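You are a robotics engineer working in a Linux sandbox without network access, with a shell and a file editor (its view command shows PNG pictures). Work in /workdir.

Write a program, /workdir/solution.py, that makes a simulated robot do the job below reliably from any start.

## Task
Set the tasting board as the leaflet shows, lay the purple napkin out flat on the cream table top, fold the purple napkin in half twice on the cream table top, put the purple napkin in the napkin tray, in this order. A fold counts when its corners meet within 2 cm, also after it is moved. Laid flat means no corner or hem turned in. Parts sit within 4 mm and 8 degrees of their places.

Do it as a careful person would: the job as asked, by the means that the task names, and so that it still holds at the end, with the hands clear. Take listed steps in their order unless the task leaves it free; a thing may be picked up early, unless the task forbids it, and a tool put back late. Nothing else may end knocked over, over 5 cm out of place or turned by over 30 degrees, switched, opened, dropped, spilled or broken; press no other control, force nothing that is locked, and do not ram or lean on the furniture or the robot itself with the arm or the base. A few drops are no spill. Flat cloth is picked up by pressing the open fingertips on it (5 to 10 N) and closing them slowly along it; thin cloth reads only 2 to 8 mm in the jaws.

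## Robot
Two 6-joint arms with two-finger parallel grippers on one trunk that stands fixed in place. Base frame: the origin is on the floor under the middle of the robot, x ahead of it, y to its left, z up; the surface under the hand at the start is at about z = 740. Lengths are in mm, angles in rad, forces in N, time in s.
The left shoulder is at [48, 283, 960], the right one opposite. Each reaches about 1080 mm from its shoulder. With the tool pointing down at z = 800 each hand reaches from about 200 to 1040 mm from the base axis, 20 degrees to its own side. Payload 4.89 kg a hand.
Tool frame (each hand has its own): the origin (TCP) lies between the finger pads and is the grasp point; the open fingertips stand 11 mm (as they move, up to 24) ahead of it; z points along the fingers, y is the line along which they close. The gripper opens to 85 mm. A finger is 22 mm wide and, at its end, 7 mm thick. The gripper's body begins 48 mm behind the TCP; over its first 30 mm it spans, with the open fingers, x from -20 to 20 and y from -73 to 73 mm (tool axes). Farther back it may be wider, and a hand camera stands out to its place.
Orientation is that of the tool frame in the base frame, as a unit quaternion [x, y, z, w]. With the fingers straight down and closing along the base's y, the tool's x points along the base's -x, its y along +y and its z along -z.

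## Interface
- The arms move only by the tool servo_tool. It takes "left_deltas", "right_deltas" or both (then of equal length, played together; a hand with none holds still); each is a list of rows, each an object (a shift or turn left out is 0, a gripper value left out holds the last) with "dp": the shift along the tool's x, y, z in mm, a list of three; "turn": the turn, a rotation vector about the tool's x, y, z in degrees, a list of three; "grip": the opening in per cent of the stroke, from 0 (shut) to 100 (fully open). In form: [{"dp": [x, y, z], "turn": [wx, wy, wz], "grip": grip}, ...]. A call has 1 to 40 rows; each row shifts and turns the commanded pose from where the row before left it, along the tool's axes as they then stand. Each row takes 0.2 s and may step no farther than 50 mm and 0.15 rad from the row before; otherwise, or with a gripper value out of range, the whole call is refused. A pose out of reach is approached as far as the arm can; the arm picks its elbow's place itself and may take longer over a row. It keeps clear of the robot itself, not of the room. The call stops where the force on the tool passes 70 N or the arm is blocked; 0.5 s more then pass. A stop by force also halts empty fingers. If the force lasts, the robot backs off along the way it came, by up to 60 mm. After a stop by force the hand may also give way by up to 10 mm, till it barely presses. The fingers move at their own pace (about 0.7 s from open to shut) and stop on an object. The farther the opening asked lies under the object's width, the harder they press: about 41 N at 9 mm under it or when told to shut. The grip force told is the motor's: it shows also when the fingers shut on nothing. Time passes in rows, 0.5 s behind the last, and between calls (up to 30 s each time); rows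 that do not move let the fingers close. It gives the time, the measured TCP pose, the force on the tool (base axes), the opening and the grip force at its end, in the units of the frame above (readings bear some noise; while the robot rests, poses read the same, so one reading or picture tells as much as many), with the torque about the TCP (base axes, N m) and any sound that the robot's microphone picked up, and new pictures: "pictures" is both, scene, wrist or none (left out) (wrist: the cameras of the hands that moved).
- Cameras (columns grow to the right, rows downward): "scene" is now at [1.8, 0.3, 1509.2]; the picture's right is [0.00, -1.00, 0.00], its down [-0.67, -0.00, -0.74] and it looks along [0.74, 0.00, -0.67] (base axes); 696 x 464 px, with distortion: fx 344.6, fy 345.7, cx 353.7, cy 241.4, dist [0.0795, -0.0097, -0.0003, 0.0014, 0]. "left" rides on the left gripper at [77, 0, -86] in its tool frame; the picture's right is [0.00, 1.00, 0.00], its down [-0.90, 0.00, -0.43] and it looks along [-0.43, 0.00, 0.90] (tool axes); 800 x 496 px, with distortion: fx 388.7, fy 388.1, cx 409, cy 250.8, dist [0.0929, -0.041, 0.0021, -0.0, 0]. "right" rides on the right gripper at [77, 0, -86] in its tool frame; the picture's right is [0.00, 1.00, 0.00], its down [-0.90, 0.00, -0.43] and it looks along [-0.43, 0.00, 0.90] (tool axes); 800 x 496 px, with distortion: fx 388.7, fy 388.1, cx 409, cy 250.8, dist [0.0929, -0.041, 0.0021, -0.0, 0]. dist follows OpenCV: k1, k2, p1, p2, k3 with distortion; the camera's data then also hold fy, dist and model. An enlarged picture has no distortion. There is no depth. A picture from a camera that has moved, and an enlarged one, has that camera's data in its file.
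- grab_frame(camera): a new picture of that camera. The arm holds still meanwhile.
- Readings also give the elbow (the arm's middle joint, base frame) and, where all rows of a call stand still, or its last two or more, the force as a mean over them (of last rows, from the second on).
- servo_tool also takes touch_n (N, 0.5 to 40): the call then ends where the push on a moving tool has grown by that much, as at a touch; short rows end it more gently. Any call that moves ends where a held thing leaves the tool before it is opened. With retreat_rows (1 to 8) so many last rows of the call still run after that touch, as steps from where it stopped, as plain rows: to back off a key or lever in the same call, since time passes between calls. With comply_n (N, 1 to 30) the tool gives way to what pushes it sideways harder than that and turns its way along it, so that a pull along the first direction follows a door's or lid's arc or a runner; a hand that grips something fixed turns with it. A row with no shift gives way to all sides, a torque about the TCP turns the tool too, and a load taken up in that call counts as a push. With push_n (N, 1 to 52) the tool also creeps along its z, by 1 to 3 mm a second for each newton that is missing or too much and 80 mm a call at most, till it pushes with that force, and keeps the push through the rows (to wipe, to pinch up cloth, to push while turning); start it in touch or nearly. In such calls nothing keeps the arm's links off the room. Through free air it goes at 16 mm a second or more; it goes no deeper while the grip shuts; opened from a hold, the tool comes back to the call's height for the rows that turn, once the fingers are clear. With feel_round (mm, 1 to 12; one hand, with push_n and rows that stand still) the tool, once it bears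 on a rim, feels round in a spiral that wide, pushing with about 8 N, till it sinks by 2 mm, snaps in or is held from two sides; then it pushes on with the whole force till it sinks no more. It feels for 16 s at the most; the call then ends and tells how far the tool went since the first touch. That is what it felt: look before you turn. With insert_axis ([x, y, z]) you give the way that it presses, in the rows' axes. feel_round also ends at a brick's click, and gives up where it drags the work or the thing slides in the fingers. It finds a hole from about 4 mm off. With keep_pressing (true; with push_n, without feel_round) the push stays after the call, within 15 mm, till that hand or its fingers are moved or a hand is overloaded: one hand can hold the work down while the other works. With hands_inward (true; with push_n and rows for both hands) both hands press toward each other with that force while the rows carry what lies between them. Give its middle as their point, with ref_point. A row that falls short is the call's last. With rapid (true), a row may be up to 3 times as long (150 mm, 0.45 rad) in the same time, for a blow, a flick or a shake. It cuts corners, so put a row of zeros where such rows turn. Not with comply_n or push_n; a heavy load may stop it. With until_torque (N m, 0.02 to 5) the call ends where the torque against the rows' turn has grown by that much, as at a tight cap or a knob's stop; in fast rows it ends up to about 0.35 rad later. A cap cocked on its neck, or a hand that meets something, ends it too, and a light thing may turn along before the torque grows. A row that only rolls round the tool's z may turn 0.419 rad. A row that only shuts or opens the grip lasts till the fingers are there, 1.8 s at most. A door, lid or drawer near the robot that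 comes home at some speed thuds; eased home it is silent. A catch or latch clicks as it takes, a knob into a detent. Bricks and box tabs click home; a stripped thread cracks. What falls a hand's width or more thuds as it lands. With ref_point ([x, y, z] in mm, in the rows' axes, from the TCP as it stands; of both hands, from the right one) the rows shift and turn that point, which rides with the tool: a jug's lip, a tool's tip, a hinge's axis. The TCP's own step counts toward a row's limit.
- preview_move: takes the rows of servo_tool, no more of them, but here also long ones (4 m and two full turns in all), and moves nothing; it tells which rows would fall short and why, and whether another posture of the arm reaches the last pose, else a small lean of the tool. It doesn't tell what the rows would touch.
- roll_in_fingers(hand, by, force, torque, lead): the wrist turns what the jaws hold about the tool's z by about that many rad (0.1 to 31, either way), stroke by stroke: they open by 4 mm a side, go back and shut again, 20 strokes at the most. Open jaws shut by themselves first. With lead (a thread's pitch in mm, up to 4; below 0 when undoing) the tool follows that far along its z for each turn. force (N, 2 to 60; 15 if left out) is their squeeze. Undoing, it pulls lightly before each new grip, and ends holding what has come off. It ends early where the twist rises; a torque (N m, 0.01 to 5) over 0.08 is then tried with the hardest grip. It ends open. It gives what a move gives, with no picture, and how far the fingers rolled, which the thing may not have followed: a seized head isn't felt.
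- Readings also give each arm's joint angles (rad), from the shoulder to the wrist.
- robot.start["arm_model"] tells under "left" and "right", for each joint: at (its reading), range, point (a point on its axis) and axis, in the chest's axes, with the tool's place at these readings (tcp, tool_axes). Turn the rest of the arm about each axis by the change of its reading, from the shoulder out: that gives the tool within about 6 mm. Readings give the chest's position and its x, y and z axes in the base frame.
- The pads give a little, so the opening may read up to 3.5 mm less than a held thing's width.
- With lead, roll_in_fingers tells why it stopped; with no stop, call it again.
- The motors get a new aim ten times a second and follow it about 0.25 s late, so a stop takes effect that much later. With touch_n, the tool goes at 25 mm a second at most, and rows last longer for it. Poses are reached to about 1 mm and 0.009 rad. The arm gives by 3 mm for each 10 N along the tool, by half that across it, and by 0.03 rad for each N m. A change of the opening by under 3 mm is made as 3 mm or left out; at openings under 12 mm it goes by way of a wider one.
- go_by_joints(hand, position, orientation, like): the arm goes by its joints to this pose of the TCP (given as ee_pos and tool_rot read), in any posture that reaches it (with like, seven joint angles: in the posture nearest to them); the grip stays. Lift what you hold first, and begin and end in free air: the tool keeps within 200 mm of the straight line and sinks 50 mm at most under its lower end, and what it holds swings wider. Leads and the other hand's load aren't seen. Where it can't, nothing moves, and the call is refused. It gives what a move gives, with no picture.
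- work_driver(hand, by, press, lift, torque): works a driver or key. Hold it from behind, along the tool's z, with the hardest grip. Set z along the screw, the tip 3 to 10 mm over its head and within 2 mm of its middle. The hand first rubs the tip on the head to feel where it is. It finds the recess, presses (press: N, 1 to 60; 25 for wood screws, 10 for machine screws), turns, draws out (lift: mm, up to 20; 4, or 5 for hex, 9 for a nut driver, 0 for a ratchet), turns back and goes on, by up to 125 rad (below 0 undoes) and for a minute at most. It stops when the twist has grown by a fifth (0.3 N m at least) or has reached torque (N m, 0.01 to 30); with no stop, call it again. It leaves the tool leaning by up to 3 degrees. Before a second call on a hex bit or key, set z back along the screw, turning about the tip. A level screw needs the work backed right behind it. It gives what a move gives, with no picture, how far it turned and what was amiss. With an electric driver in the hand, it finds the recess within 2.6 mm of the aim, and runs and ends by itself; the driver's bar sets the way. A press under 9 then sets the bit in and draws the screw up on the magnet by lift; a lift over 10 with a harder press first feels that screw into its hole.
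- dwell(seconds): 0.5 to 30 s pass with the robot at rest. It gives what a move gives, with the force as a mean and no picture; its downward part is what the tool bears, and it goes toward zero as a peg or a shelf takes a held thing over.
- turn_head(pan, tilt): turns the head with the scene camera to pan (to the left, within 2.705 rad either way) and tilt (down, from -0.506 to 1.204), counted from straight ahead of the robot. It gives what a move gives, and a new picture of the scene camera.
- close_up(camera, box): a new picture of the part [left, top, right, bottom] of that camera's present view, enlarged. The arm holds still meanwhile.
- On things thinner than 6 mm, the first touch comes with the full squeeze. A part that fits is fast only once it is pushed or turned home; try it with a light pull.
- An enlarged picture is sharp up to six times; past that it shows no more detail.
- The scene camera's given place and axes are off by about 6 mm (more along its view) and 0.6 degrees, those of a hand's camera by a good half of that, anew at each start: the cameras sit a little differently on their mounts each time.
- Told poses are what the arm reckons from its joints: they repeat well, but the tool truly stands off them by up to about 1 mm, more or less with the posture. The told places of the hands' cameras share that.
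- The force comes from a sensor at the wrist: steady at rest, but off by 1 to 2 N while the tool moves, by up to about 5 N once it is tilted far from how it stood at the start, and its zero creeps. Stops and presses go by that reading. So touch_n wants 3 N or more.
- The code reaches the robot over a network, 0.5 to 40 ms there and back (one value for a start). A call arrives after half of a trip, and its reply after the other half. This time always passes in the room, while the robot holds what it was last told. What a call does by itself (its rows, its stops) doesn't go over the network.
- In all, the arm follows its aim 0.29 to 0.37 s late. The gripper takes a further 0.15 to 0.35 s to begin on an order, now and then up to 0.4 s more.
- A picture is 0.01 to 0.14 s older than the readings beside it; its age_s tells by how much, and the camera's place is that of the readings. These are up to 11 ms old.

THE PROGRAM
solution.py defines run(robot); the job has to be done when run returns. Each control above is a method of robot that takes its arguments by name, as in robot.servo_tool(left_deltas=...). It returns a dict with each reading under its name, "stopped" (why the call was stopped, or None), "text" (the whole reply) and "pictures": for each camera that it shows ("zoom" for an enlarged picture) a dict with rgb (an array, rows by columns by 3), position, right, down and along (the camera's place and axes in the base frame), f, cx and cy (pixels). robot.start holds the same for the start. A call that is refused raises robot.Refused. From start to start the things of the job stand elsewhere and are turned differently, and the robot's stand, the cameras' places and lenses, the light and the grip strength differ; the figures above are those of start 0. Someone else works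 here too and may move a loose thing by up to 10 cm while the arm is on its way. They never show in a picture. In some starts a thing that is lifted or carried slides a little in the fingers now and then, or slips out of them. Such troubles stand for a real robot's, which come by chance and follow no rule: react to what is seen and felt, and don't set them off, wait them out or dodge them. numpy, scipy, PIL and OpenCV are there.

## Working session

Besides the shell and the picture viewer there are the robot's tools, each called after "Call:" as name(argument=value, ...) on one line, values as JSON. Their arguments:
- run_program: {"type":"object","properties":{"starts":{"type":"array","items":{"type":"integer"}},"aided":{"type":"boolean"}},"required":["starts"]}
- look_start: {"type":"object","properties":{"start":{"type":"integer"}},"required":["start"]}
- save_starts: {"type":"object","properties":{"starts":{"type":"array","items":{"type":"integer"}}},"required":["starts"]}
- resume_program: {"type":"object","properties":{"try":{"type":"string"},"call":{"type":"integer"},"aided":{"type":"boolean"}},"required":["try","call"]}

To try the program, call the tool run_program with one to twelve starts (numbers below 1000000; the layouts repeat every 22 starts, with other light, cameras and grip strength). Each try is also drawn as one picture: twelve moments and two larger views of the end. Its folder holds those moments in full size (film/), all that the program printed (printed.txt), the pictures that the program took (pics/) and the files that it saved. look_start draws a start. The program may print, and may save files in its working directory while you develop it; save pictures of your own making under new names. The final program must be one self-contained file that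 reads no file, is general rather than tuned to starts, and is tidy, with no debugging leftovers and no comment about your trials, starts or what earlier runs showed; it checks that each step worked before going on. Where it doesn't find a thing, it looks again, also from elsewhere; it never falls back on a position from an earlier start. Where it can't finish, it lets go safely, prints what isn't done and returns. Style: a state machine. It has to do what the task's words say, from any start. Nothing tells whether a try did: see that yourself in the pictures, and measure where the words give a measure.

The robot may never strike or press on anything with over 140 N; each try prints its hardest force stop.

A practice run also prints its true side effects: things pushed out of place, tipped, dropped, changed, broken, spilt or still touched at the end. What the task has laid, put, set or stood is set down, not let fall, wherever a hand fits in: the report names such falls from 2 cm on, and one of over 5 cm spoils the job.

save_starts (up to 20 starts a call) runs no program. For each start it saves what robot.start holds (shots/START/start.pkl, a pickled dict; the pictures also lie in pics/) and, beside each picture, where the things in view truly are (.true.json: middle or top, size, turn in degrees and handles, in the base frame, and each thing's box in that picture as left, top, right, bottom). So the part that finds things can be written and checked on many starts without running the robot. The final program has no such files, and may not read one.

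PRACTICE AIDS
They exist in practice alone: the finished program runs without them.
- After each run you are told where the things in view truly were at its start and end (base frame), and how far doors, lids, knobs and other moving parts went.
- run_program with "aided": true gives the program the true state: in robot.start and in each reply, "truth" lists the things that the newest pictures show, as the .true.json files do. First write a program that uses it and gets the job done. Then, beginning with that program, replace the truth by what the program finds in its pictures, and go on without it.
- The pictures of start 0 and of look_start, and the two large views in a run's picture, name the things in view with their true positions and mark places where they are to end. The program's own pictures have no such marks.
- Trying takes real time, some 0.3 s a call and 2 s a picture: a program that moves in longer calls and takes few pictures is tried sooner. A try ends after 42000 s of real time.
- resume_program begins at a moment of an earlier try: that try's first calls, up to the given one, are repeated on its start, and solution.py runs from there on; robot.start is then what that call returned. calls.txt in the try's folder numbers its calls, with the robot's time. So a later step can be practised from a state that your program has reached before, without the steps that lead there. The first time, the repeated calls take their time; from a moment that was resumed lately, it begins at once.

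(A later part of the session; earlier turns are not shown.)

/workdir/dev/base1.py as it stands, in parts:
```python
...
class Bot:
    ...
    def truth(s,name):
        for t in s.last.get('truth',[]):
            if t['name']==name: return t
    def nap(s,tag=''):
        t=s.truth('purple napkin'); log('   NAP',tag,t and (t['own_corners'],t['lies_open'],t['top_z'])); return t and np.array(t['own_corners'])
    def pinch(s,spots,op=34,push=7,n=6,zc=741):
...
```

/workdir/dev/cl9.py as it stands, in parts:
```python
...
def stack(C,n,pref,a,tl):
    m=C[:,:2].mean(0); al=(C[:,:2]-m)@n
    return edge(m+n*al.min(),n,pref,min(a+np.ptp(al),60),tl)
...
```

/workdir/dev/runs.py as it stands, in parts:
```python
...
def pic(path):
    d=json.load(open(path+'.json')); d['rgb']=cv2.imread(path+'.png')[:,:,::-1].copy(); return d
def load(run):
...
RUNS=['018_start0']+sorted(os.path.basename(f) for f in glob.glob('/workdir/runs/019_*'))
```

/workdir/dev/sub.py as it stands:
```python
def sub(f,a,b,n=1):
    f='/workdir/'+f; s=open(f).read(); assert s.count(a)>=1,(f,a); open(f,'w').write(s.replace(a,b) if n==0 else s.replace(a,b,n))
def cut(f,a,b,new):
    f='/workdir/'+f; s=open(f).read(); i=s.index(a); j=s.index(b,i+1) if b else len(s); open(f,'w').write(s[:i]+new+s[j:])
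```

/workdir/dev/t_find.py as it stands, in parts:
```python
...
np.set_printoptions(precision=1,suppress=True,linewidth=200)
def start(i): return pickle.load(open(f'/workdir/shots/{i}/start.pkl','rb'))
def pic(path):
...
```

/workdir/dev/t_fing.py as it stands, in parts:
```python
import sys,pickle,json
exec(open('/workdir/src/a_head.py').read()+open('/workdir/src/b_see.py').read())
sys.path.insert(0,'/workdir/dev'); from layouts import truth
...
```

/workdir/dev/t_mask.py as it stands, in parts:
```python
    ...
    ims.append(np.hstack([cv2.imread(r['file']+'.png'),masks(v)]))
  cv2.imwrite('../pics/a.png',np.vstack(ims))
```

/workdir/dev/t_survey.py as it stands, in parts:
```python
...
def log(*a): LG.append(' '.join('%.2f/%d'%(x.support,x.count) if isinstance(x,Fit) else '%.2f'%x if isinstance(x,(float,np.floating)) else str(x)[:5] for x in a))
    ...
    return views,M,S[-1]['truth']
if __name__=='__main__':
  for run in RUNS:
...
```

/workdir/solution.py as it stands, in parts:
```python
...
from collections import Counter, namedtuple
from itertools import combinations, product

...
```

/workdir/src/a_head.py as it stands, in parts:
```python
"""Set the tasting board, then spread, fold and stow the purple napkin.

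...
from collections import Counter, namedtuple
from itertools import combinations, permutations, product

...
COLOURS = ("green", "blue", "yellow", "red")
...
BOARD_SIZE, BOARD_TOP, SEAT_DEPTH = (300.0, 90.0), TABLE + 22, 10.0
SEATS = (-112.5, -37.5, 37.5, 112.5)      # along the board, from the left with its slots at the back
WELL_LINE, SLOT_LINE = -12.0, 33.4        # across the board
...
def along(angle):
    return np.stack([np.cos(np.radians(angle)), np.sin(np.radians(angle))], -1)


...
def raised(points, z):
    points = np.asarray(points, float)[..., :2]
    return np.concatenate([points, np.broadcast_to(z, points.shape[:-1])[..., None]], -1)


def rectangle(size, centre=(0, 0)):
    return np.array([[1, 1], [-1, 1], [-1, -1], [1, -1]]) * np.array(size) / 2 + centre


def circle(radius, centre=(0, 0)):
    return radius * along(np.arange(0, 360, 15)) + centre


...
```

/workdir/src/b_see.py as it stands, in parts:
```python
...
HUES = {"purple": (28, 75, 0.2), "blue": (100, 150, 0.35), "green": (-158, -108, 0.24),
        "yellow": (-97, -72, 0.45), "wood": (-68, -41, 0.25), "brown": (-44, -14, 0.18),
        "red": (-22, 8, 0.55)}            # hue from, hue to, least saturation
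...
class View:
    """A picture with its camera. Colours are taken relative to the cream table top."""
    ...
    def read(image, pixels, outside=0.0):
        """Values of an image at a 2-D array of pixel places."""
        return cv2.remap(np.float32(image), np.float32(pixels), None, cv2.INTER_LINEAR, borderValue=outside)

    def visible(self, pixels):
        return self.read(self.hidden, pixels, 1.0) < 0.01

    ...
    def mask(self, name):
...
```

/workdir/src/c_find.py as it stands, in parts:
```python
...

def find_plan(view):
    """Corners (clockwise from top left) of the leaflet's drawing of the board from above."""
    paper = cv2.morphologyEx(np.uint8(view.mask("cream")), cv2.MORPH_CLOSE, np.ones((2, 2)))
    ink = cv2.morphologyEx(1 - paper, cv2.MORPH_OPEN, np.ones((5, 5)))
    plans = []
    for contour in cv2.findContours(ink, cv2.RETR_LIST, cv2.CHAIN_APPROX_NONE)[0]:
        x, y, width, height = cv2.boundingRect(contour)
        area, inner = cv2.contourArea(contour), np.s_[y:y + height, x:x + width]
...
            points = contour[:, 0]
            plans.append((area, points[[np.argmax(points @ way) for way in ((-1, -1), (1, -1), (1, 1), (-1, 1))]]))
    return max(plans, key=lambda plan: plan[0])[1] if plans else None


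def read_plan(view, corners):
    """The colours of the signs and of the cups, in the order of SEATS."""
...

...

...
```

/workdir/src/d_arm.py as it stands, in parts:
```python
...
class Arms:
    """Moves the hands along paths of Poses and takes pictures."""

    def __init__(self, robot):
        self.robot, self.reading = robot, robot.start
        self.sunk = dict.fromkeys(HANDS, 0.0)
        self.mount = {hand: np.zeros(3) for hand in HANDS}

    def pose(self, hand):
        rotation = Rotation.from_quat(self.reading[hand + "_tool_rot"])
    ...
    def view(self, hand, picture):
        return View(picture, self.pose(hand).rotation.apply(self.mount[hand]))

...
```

View /workdir/pics/a.png

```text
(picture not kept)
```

```bash
cd /workdir/dev; python3 - <<'E'
from sub import *
cut('src/c_find.py','def find_plan',None,'''def find_plan(view):
    """Corners (clockwise from top left) of the leaflet's drawing of the board from above."""
    paper = cv2.morphologyEx(np.uint8(view.mask("cream")), cv2.MORPH_CLOSE, np.ones((2, 2)))
    ink = cv2.morphologyEx(1 - paper, cv2.MORPH_OPEN, np.ones((5, 5)))
    plans = []
    for contour in cv2.findContours(ink, cv2.RETR_LIST, cv2.CHAIN_APPROX_NONE)[0]:
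        x, y, width, height = cv2.boundingRect(contour)
        area, inner = cv2.contourArea(contour), np.s_[y:y + height, x:x + width]
        if (width > 40 and 2.3 < width / height < 6 and area > 0.85 * np.prod(cv2.minAreaRect(contour)[1])
                and view.mask("yellow")[inner].mean() > 0.01 and paper[inner].mean() < 0.35):
            points = contour[:, 0]
            plans.append((area, points[[np.argmax(points @ way) for way in ((-1, -1), (1, -1), (1, 1), (-1, 1))]]))
    return max(plans, key=lambda plan: plan[0])[1] if plans else None


def read_plan(view, corners):
    """The colours of the signs and of the cups, in the order of SEATS."""
    tints = [view.saturation * part for part in np.moveaxis(along(view.hue), -1, 0)]
    inks = along(np.array([np.mean(HUES[colour][:2]) for colour in COLOURS]))
    bar = np.stack(np.meshgrid(np.arange(-16, 17, 2), np.arange(-1.5, 2)), -1).reshape(-1, 2)
    ring = np.vstack([circle(radius) for radius in (21.5, 22.5, 23.5)])

    def order(patch, line, way):
        to_picture = cv2.getPerspectiveTransform(np.float32(way * rectangle(BOARD_SIZE)[[1, 0, 3, 2]]), np.float32(corners))
        pixels = cv2.perspectiveTransform(np.float32([patch + (seat, line) for seat in SEATS]), to_picture)
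        fits = np.stack([view.read(tint, pixels).mean(1) for tint in tints], 1) @ inks.T
        second, best = sorted((fits[range(len(SEATS)), choice].sum(), choice) for choice in permutations(range(len(SEATS))))[-2:]
        return best[0] - second[0], [COLOURS[i] for i in best[1]]

    way = max((1, -1), key=lambda way: order(bar, SLOT_LINE, way)[0])
    margins, orders = zip(order(bar, SLOT_LINE, way), order(ring, WELL_LINE, way))
    log("margins", margins) #DBG
    return orders if min(margins) > 0.1 else None
''')
sub('src/a_head.py','import combinations, product','import combinations, permutations, product')
E
python3 - <<'E'
from t_survey import *
for run in RUNS:
    L=load(run); o=[]
    for z in [r for r in L if r['cam']=='zoom'][:2]:
        v=View(pic(z['file'])); c=find_plan(v); runs.log=lambda *a:o.append(np.round(a[1],2).tolist()); p=c is not None and read_plan(v,c); o.append(p and [''.join(x[0] for x in q) for q in p])
    print(run,o)
E
```

```text
018_start0 [[0.41, 0.24], ['rgby', 'rgby'], [0.46, 0.3], ['rgby', 'rgby']]
019_start118 [[0.4, 0.22], ['rgby', 'rgby'], [0.46, 0.26], ['rgby', 'rgby']]
019_start142 [[0.4, 0.26], ['rgby', 'rgby'], [0.47, 0.29], ['rgby', 'rgby']]
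019_start168 [[0.4, 0.23], ['rgby', 'rgby'], [0.43, 0.24], ['rgby', 'rgby']]
019_start191 [[0.4, 0.22], ['rgby', 'rgby'], [0.44, 0.27], ['rgby', 'rgby']]
019_start216 [[0.42, 0.25], ['rgby', 'rgby'], [0.46, 0.3], ['rgby', 'rgby']]
019_start221 [[0.37, 0.19], ['rgby', 'rgby'], [0.45, 0.23], ['rgby', 'rgby']]
019_start24 [[0.43, 0.25], ['rgby', 'rgby'], [0.47, 0.29], ['rgby', 'rgby']]
019_start254 [[0.4, 0.21], ['rgby', 'rgby'], [0.44, 0.26], ['rgby', 'rgby']]
019_start271 [[0.44, 0.21], ['rgby', 'rgby'], [0.46, 0.3], ['rgby', 'rgby']]
019_start47 [[0.38, 0.19], ['rgby', 'rgby'], [0.45, 0.26], ['rgby', 'rgby']]
019_start70 [[0.4, 0.21], ['rgby', 'rgby'], [0.43, 0.24], ['rgby', 'rgby']]
019_start94 [[0.39, 0.23], ['rgby', 'rgby'], [0.43, 0.26], ['rgby', 'rgby']]
```

```bash
cd /workdir/dev; cat > t_heap.py <<'E'
from t_survey import *
def ortho(v,c,half=190,k=1.0,z=742):
    u=np.arange(half,-half,-1/k); P=raised(np.stack(np.meshgrid(c[0]+u,c[1]+u,indexing='ij'),-1),z)
    return np.uint8(np.clip(cv2.remap(v.rgb,np.float32(v.pixels(P)),None,cv2.INTER_LINEAR)[...,::-1]*260,0,255)),(lambda p:tuple(np.int32(np.round((half-(np.array(p[:2])-c[:2]))[::-1]*k)).tolist()))
if __name__=='__main__':
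  ims=[]
  for i in range(20):
    S=pickle.load(open(f'/workdir/shots/{i}/start.pkl','rb')); import layouts; T=layouts.truth(i); n=[t for t in T if t['name']=='purple napkin'][0]
    best=None
    for cam in('left','scene'):
        v=View(S['pictures'][cam]); px=v.pixels(np.array(n['own_corners']))
        if (px>5).all() and (px<[795,490]).all() and v.visible(px[None]).all(): break
    im,P=ortho(v,np.array(n['centre']),190,1.0)
    for k,c in enumerate(n['own_corners']): cv2.circle(im,P(c),5,(0,255,0),1); cv2.putText(im,'%d:%d'%(k,c[2]-740),P(c),0,.45,(0,120,0),1)
    cv2.putText(im,'%d %s'%(i,cam[0]),(3,18),0,.6,(0,0,0),2); ims.append(im)
  cv2.imwrite('../pics/a.png',np.vstack([np.hstack(ims[i:i+5]) for i in range(0,20,5)]))
E
python3 t_heap.py
```

```text
(no output)
```

View /workdir/pics/a.png

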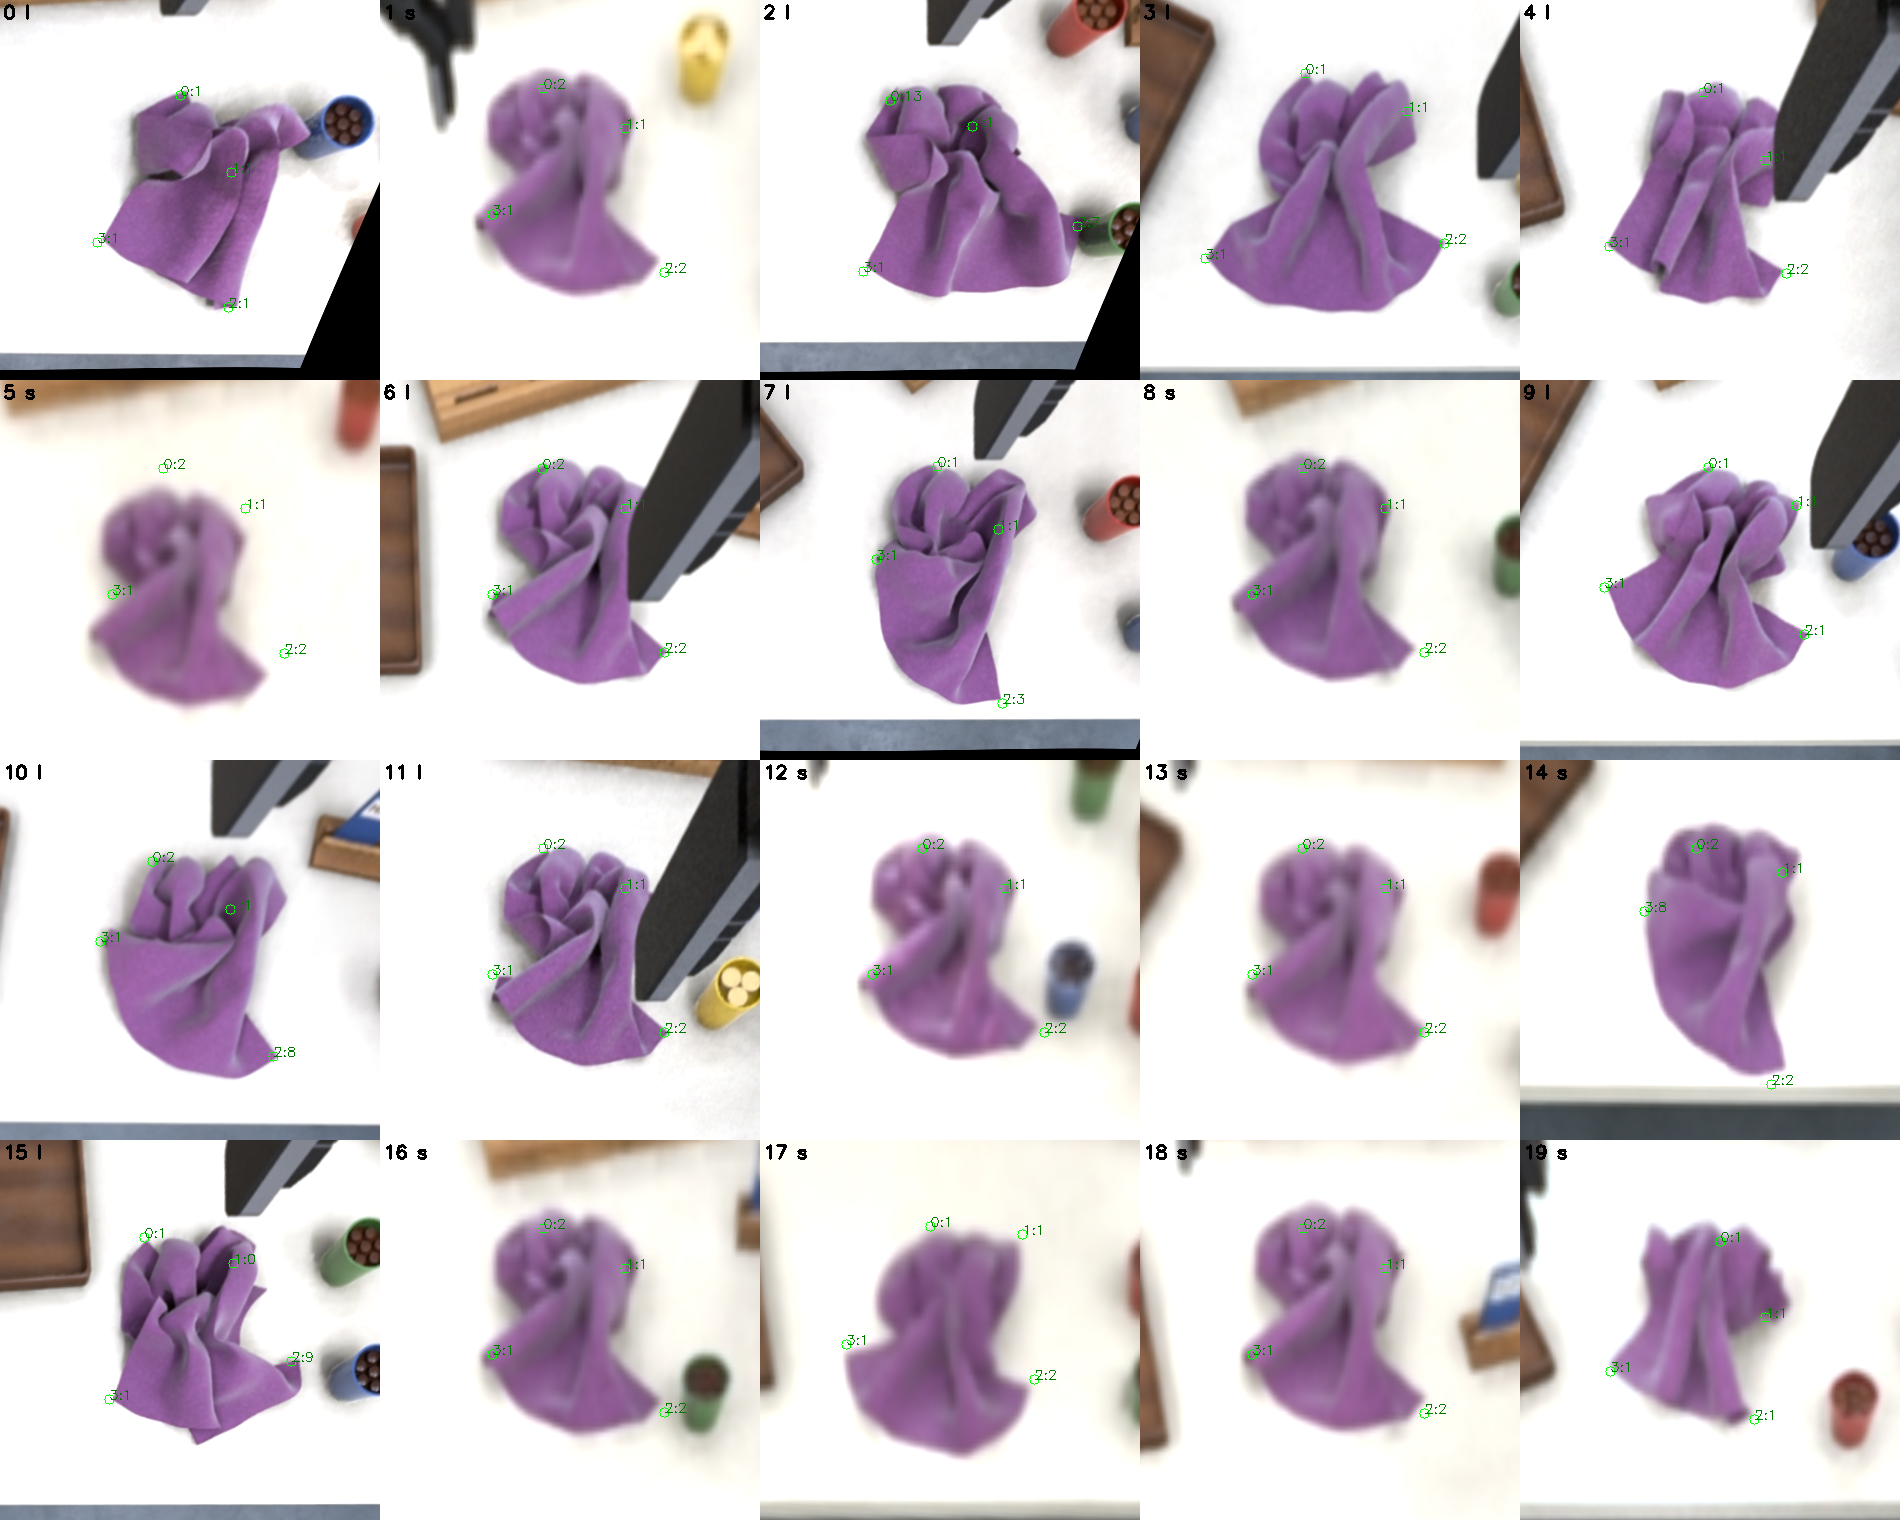

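```bash
cd /workdir; ls runs | cut -c1-3 | uniq -c | tr '\n' ' '; echo; for r in 009 010 011 012 013 014 015 016; do for d in runs/${r}_*; do echo "$(basename $d): $(head -c 330 $d/printed.txt | tr '\n' '|')"; done; done; for f in 3 4 5 6 7 8; do echo "== cl$f"; grep -n "^def \|^#" dev/cl$f.py | tr '\n' ';'; echo; done
```

```text
      1 002       1 003       1 004       4 005       3 006       6 007      10 008       1 009       1 010       8 011       8 012       8 013      10 014      10 015      10 016       2 017       1 018      12 019 
009_start127: 
010_start215: 
011_start105: {'over': 530, 'a': 24, 'mode': 'sym', 'push': 12, 'H': 0.9, 'rel': 'wipe', 'ins': 16, 'two': 1}|flat 0.82 [195, 229, 279, 279]|
011_start127: {'over': 545, 'a': 24, 'mode': 'inner', 'push': 12, 'H': 1, 'rel': 'lean', 'ins': 50, 'two': 0}|flat 0.76 [192, 126, 234, 263]|
011_start149: {'over': 530, 'a': 24, 'mode': 'inner', 'push': 12, 'H': 0.9, 'rel': 'up', 'ins': 50, 'two': 1}|flat 0.92 [290, 204, 275, 290]|
011_start17: {'over': 530, 'a': 24, 'mode': 'sym', 'push': 12, 'H': 1, 'rel': 'lean', 'ins': 50, 'two': 0}|flat 0.34 [264, 169, 248, 99]|
011_start171: {'over': 530, 'a': 32, 'mode': 'sym', 'push': 12, 'H': 1, 'rel': 'lean', 'ins': 16, 'two': 0}|flat 0.98 [292, 289, 288, 276]|fold1 w [2.0, 2.0] [14, 44] [-7. 12. 36.] [43. 11.  1.]|12 38 fold2 w [2.0] [-30.  -8.   3.] [ 80. 172.   0.]|w4 0.0 [[-71, -97, -179], [-40, -88, -182], [-87, -102, -185], [-4, 68, -185]]|
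011_start39: {'over': 530, 'a': 24, 'mode': 'inner', 'push': 12, 'H': 1, 'rel': 'up', 'ins': 50, 'two': 1}|flat 0.76 [289, 237, 283, 218]|
011_start61: {'over': 545, 'a': 24, 'mode': 'inner', 'push': 12, 'H': 1, 'rel': 'up', 'ins': 16, 'two': 1}|flat 0.84 [289, 267, 276, 240]|
011_start83: {'over': 545, 'a': 24, 'mode': 'inner', 'push': 12, 'H': 0.9, 'rel': 'back', 'ins': 16, 'two': 0}|flat 0.98 [291, 289, 284, 287]|fold1 w [1.2, 1.9] fold1 w [1.9, 1.9] [34, 24] [33.  9. 33.] [24.  2.  4.]|20 38 fold2 w [2.8] [-23.  19.  30.] [ 5. 37. 41.]|w4 35.3 [[-54, -92, -177], [-23, -73, -172], [-50, -83, -177], [-55, -68, -
012_start105: {'diag': 45, 'end': 'vert', 'wipe': 70, 'clear': 30, 'step': 45, 'lean': 30, 'op': 60, 'push': 12}|flat 0.33 [134, 157, 283, 239]|
012_start127: {'diag': 45, 'end': 'back', 'wipe': 15, 'clear': 30, 'step': 15, 'lean': 0, 'op': 60, 'push': 12}|flat 0.85 [287, 266, 255, 261]|fold1 w [2.1, 2.1] [16.  9.  0.] [ 5. 13.  3.]|fold2 w [2.1] [[19, 45], [8, -23], [-14, -41], [-13, 18]]|
012_start149: {'diag': 45, 'end': 'back', 'wipe': 70, 'clear': 30, 'step': 15, 'lean': 0, 'op': 60, 'push': 25}|flat 0.72 [172, 267, 252, 254]|
012_start17: {'diag': 45, 'end': 'vert', 'wipe': 70, 'clear': 30, 'step': 45, 'lean': 30, 'op': 40, 'push': 12}|flat 0.91 [288, 280, 269, 250]|fold1 w [2.4, 1.5] [ 5. 14. -2.] [ 5. 13.  2.]|fold2 w [2.0] [[54, 11], [28, 2], [-32, -88], [-50, 74]]|
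012_start171: {'diag': 5, 'end': 'vert', 'wipe': 15, 'clear': 30, 'step': 15, 'lean': 0, 'op': 60, 'push': 12}|flat 0.94 [288, 278, 276, 274]|fold1 w [2.0, 2.0] [13.  6.  0.] [ 4. 10.  3.]|fold2 w [2.5] [[37, 11], [5, -18], [-12, 8], [-31, -1]]|
012_start39: {'diag': 45, 'end': 'back', 'wipe': 70, 'clear': 30, 'step': 15, 'lean': 30, 'op': 40, 'push': 25}|flat 0.73 [174, 270, 255, 255]|
012_start61: {'diag': 45, 'end': 'vert', 'wipe': 70, 'clear': 30, 'step': 45, 'lean': 30, 'op': 60, 'push': 12}|flat 0.93 [290, 281, 255, 260]|fold1 w [1.9, 1.6] [28. 24. -7.] [4. 9. 2.]|fold2 w [1.6] [[57, 20], [53, -16], [-78, -58], [-31, 54]]|
012_start83: {'diag': 5, 'end': 'back', 'wipe': 15, 'clear': 30, 'step': 15, 'lean': 30, 'op': 40, 'push': 25}|flat 0.86 [287, 270, 267, 271]|fold1 w [1.9, 1.9] [10. 10.  0.] [10. 14.  0.]|fold2 w [1.6] [[65, 36], [29, -13], [-76, -91], [-19, 67]]|
013_start105: {'a': 40, 'diag': 15, 'pull': 22, 'press': 0, 'tl2': 3, 'a2': 42, 'k2': 0}|flat 0.9 [290, 237, 288, 288] 
013_start127: {'a': 30, 'diag': 15, 'pull': 35, 'press': 1, 'tl2': 1.5, 'a2': 42, 'k2': 0}|flat 0.95 [288, 273, 289, 277] f1 [-1, 24, -1] [6, -1, -2]|w2 {'left': 3.1, 'right': 3.1} f2 [[30, -1], [-21, -2], [-43, 13], [33, -11]]|
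013_start149: {'a': 30, 'diag': 15, 'pull': 35, 'press': 1, 'tl2': 3, 'a2': 32, 'k2': 0}|flat 0.95 [287, 275, 287, 270] f1 [20, -20, -4] [34, -61, 0]|
013_start17: {'a': 30, 'diag': 45, 'pull': 22, 'press': 1, 'tl2': 1.5, 'a2': 42, 'k2': 0}|flat 0.94 [288, 261, 287, 271] f1 [13, 2, -1] [20, -11, -5]|w2 {'left': 0.0, 'right': 0.0} w2 {'left': 0.0, 'right': 0.0} w2 {'left': 0.0, 'right': 0.0} f2 [[151, 11], [-134, -16], [-154, -5], [138, 9]]|
013_start171: {'a': 30, 'diag': 45, 'pull': 35, 'press': 1, 'tl2': 1.5, 'a2': 32, 'k2': 0}|flat 0.93 [289, 259, 285, 270] f1 [22, -29, 0] [40, -21, -4]|w2 {'left': 2.0, 'right': 0.0} w2 {'left': 1.7, 'right': 2.5} f2 [[15, -8], [5, -60], [-10, 42], [-9, 25]]|
013_start39: {'a': 40, 'diag': 45, 'pull': 35, 'press': 1, 'tl2': 3, 'a2': 42, 'k2': 0.5}|flat 0.93 [289, 259, 278, 287] f1 [7, 0, -2] [5, 1, -5]|w2 {'left': 10.8, 'right': 2.4} f2 [[42, -7], [-26, 1], [-50, 10], [36, -4]]|
013_start61: {'a': 30, 'diag': 15, 'pull': 35, 'press': 0, 'tl2': 1.5, 'a2': 32, 'k2': 0.5}|flat 0.85 [288, 219, 270, 283] 
013_start83: {'a': 40, 'diag': 15, 'pull': 22, 'press': 0, 'tl2': 3, 'a2': 32, 'k2': 0}|flat 0.95 [289, 271, 284, 290] f1 [20, -62, 0] [26, -24, -1]|
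014_start105: [34, 0, 16, 5, 2, 2.2, 0]|flat 0.96 [290, 270, 292, 285] f1 [4, -19] [4, 22] w2 [24.8, 26.8] [741, 748] w2 [2.0, 2.0] [761, 773] f2 [[-12, -11], [-4, -14], [8, 11], [8, 14]] w4 2.8 [741, 742, 764, 754] st [[-2, -3], [8, -20], [8, 25], [-12, -3]]|
014_start127: [34, 0.5, 16, 5, 2, 2.2, 1]|flat 0.97 [287, 277, 293, 283] f1 [-11, -21] [11, 24] w2 [2.1, 2.7] [763, 784] f2 [[-26, -16], [0, -14], [-1, 10], [26, 20]] 
014_start149: [28, 0.5, 16, 5, 0, 1.2, 2]|flat 0.93 [290, 275, 280, 269] f1 [-6, -21] [4, -3] w2 [2.1, 3.3] [767, 781] f2 [[-8, -6], [0, -1], [0, 5], [8, 2]] w4 5.1 [741, 751, 761, 743] st [[-8, -8], [6, -11], [4, -8], [-2, 26]]|
014_start17: [28, 0, 16, 5, 2, 2.2, 0]|flat 0.96 [289, 276, 286, 275] f1 [-13, -19] [-3, 26] w2 [1.5, 3.2] [741, 770] w2 [1.5, 2.0] [759, 785] f2 [[-9, -14], [-5, -10], [4, 11], [10, 12]] w4 2.4 [742, 741, 757, 755] st [[-12, -8], [-12, -16], [11, 34], [14, -10]]|
014_start171: [28, 0, 16, 2, 2, 1.2, 0]|flat 0.96 [288, 275, 292, 289] f1 [-9, -7] [8, 24] w2 [1.7, 10.4] [761, 775] f2 [[-99, -45], [72, -55], [-26, 26], [53, 75]] 
014_start193: [28, 0, 10, 5, 1, 2.2, 1]|flat 0.91 [289, 244, 277, 283] f1 [2, -6] [7, 28] w2 [1.5, 1.5] [741, 773] w2 [1.5, 1.5] [741, 786] w2 [1.5, 2.2] [741, 779] 
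014_start215: [34, 0, 10, 5, 0, 2.2, 1]|flat 0.93 [289, 250, 288, 289] f1 [54, -119] [98, -51] 
014_start39: [34, 0, 10, 2, 0, 2.2, 0]|flat 0.96 [290, 276, 292, 284] f1 [-8, -2] [4, 11] w2 [2.4, 2.4] [741, 776] w2 [1.6, 3.6] [760, 776] f2 [[-18, -14], [-2, -12], [8, 10], [12, 16]] w4 10.0 [741, 742, 766, 756] st [[-13, -114], [-41, -45], [15, 86], [40, 74]]|
014_start61: [34, 0, 16, 5, 2, 2.2, 1]|flat 0.96 [287, 278, 289, 276] f1 [-12, -18] [6, 21] w2 [2.7, 1.6] [761, 764] f2 [[-44, -43], [-2, 2], [6, 2], [40, 40]] 
014_start83: [28, 0, 16, 2, 2, 1.2, 0]|flat 0.96 [288, 273, 286, 277] f1 [-4, -19] [11, 15] w2 [2.8, 2.5] [761, 790] f2 [[-11, -2], [-3, -10], [5, 13], [10, -2]] w4 8.4 [743, 743, 762, 746] st [[9, -116], [-46, -59], [24, 112], [12, 63]]|
015_start105: M V 14 7 3: flat 0.72 [146, 274, 254, 263] f1 [-29, 287] [-55, 79] 
015_start127: M V 14 10 3: flat 0.78 [146, 269, 259, 271] f1 [-8, 195] [-49, -37] 
015_start149: M M 14 7 3: flat 0.92 [290, 267, 273, 272] f1 [-2, 25] [-13, -20] f2 [[48, 39], [18, -14], [-28, 3], [-38, -27]] 
015_start17: V V 12 6 3: flat 0.73 [169, 284, 260, 236] f1 [49, 8] [-29, -6] 
015_start171: M M 14 10 3: flat 0.92 [289, 289, 268, 268] f1 [18, 47] [7, 132] 
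015_start193: V M 14 8 3: flat 0.94 [288, 278, 284, 268] f1 [-11, -21] [21, -20] f2 [[38, 85], [24, -41], [-70, -121], [9, 77]] 
015_start215: M M 14 12 6: flat 0.96 [288, 281, 267, 281] f1 [19, 7] [23, 49] 
015_start39: V V 18 6 3: flat 0.92 [290, 266, 273, 280] f1 [-8, 124] [-79, -41] 
015_start61: V V 12 10 6: flat 0.9 [288, 280, 255, 275] f1 [-101, -71] [122, -87] 
015_start83: V V 18 10 2: flat 0.92 [291, 271, 275, 274] f1 [0, -11] [10, -10] f2 [[-5, 30], [-16, -28], [7, 6], [13, -8]] 
016_start105: 32 0 12 6 0: flat 0.96 [290, 275, 291, 283] f1 [-13, 0, -1] [20, 24, -11] fx [-1, 0, 1] [14, 28, -7] 
016_start127: 32 2 16 3 0: flat 0.97 [287, 284, 289, 283] f1 [-7, 4, 1] [14, 16, -2] fx [-2, 3, 1] [11, 11, 0] f2 [[4, -20, 1], [4, -2, 2], [0, -4, -1], [-10, 26, -1]] st [[10, -15, -1], [6, -4, -1], [-1, 0, -2], [-15, 18, 5]]|
016_start149: 32 0 16 6 1: flat 0.94 [288, 254, 290, 283] f1 [11, -61, 15] [12, -180, -11] 
016_start17: 26 0 12 3 0: flat 0.95 [288, 279, 287, 281] f1 [0, 3, 6] [18, 13, -6] fx [0, 2, 7] [15, 14, -2] 
016_start171: 32 3 12 6 1: flat 0.93 [290, 249, 283, 272] f1 [-16, 6, 16] [30, 40, -14] 
016_start193: 22 0 16 3 0: flat 0.94 [289, 266, 288, 275] f1 [-4, 0, 6] [14, 10, -8] fx [-4, 0, 6] [14, 12, -3] f2 [[12, -17, -2], [4, -3, 3], [1, -5, -2], [-16, 25, 1]] st [[44, -9, -4], [-7, -9, 10], [-11, 2, -4], [-26, 16, -4]]|
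016_start215: 22 2 16 6 1: flat 0.97 [286, 278, 290, 285] f1 [-3, 5, 5] [18, 16, -1] fx [1, 4, 4] [11, 10, 4] f2 [[4, -29, -2], [10, 3, 2], [0, -3, 2], [-14, 29, -2]] 
016_start39: 26 2 12 3 1: flat 0.97 [286, 283, 291, 285] f1 [5, 3, -1] [20, 6, 2] fx [6, 4, -2] [18, 7, 2] f2 [[1, -19, 0], [6, -3, 2], [2, -6, 0], [-10, 27, -2]] st [[48, -36, 16], [-22, 20, -6], [-40, 26, -6], [14, -10, -6]]|
016_start61: 26 0 16 3 1: flat 0.96 [289, 280, 291, 282] f1 [-13, 4, -3] [14, 10, -7] fx [-11, 5, -1] [16, 13, -4] f2 [[10, -4, 3], [4, 1, 4], [-8, -12, -3], [-6, 15, -3]] 
016_start83: 26 3 16 6 0: flat 0.96 [288, 279, 288, 280] f1 [-16, 10, 12] [14, 6, 1] fx [4, 3, 0] [12, 4, 1] f2 [[6, -25, 0], [4, -2, 2], [0, -5, 0], [-10, 31, 0]] 
== cl3
2:def cyaw(h,xy,d,pref):;4:def tipat(xy,z,R): return (np.array([xy[0],xy[1],z])-24*R.apply([0,0,1]),R);5:def edge_pinch(b,spots,Vs,push,fine):;21:def run(robot):;
== cl4
3:def look(b,xy,tag):;6:def cyaw(h,xy,d,pref):;8:def tipat(xy,z,R): return (np.array([xy[0],xy[1],z])-24*R.apply([0,0,1]),R);9:def P(h,xy,z,yaw): return tipat(xy,z,reach(h,[xy[0],xy[1],z+24],yaw));10:def rot2(v,a): a=np.radians(a); return np.array([v[0]*np.cos(a)-v[1]*np.sin(a),v[0]*np.sin(a)+v[1]*np.cos(a)]);11:def pinch(b,spots,a,o,mode,push=12,tl=.7):;25:def put_back(b,hs):;27:def lay(b,my,V):;44:def slide(b,pts,to,yaw,op,push):;50:def fold(b,spots,dst,V,tag,zl):;62:def errs(C,pairs): return [round(float(np.linalg.norm(C[i,:2]-C[j,:2]))) for i,j in pairs];63:def run(robot):;
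== cl5
3:def look(b,xy,tag):;6:def cyaw(h,xy,d,pref):;8:def tipat(xy,z,R): return (np.array([xy[0],xy[1],z])-24*R.apply([0,0,1]),R);9:def P(h,xy,z,yaw): return tipat(xy,z,reach(h,[xy[0],xy[1],z+24],yaw));10:def rot2(v,a): a=np.radians(a); return np.array([v[0]*np.cos(a)-v[1]*np.sin(a),v[0]*np.sin(a)+v[1]*np.cos(a)]);11:def pinch(b,spots,a,o,mode,push=12,tl=.7):;25:def put_back(b,hs):;28:def lay(b,my,V):;46:def drape(b,spots,ends,d,V,tag,op,push,z0=740,wipe=None):;60:def errs(C,pairs): return [round(float(np.linalg.norm(C[i,:2]-C[j,:2]))) for i,j in pairs];61:def run(robot):;
== cl6
4:def look(b,xy,tag):;8:def cyaw(d,pref): return pref+wrap(az(d)+90-pref,180);9:def tipat(xy,z,R): return (np.array([xy[0],xy[1],z])-24*R.apply([0,0,1]),R);10:def P(h,xy,z,yaw): return tipat(xy,z,reach(h,[xy[0],xy[1],z+24],yaw));11:def rot2(v,a): a=np.radians(a); return np.array([v[0]*np.cos(a)-v[1]*np.sin(a),v[0]*np.sin(a)+v[1]*np.cos(a)]);12:def tip(b,h): p,R=b.pose(h); return p+24*R.apply([0,0,1]);13:def pinch(b,spots,push=12,lift=25):;28:def put_back(b,hs):;30:def lay(b,my,V):;51:def drape(b,yaw,n,ends,d,tag,L,z0=740,wipe=25):;62:def errs(C,pairs): return [round(float(np.linalg.norm(C[i,:2]-C[j,:2]))) for i,j in pairs];63:def I(a): return np.round(a).astype(int).tolist();64:def run(robot):;
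== cl7
4:def look(b,xy,tag):;7:def cyaw(d,pref): return pref+wrap(az(d)+90-pref,180);8:def tipat(xy,z,R): return (np.array([xy[0],xy[1],z])-24*R.apply([0,0,1]),R);9:def P(h,xy,z,yaw): return tipat(xy,z,reach(h,[xy[0],xy[1],z+24],yaw));10:def rot2(v,a): a=np.radians(a); return np.array([v[0]*np.cos(a)-v[1]*np.sin(a),v[0]*np.sin(a)+v[1]*np.cos(a)]);11:def tip(b,h): p,R=b.pose(h); return p+24*R.apply([0,0,1]);12:def I(a): return np.round(a).astype(int).tolist();13:def zoom(b,h,p,half=45):;19:def pinch(b,spots,push=12,lift=25,steps=2):;34:def release(b,ns,mode,op=34):;43:def put_back(b,ns):;45:def corner(c,n,pref,a,tl,k): return dict(c=c[:2]+n*(a-8)/2,n=n,pref=pref,op=a+8,tl=tl,k=k);46:def stretch(b,yaw,z,most):;50:def lay(b,my,V):;65:def vlay(b,yaw,ns,d0,d,mid,w,pairs,V,tag,z1):;82:def errs(C,pairs): return [round(float(np.linalg.norm(C[i,:2]-C[j,:2]))) for i,j in pairs];83:def oblique(b,c,d):;85:def run(robot):;
== cl8
4:def look(b,xy,tag):;7:def cyaw(d,pref): return pref+wrap(az(d)+90-pref,180);8:def tipat(xy,z,R): return (np.array([xy[0],xy[1],z])-24*R.apply([0,0,1]),R);9:def P(h,xy,z,yaw): return tipat(xy,z,reach(h,[xy[0],xy[1],z+24],yaw));10:def rot2(v,a): a=np.radians(a); return np.array([v[0]*np.cos(a)-v[1]*np.sin(a),v[0]*np.sin(a)+v[1]*np.cos(a)]);11:def tip(b,h): p,R=b.pose(h); return p+24*R.apply([0,0,1]);12:def I(a): return np.round(a).astype(int).tolist();13:def zoom(b,h,p,half=45):;20:def pinch(b,spots,V,lift=25):;39:def release(b,hs,op=44):;42:def put_back(b,ns):;44:def edge(c,n,pref,a,tl=1.2,k=.5): return dict(c=c[:2]+n*(a-8)/2,n=n,pref=pref,op=a+8,tl=tl,k=k);45:def strad(c,n,s,extra=0): return dict(c=c[:2]+n*s,n=rot2(n,90),pref=wrap(az(n)),op=min(84,2*s+30+extra),tl=0);46:def stack(C,n,s):;49:def stretch(b,yaw,z,most):;53:def rel(b,C,h,i,d): v=C[i]-tip(b,h);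 return I([v[:2]@d,v[:2]@rot2(d,90),v[2]]);54:def lay(b,my,V):;69:def vlay(b,yaw,d,mid,w,pairs,V,tag,z1):;84:def mlay(b,yaw,d,end,L,tag,run=240):;91:def errs(C,pairs): return [round(float(np.linalg.norm(C[i,:2]-C[j,:2]))) for i,j in pairs];92:def run(robot):;
```

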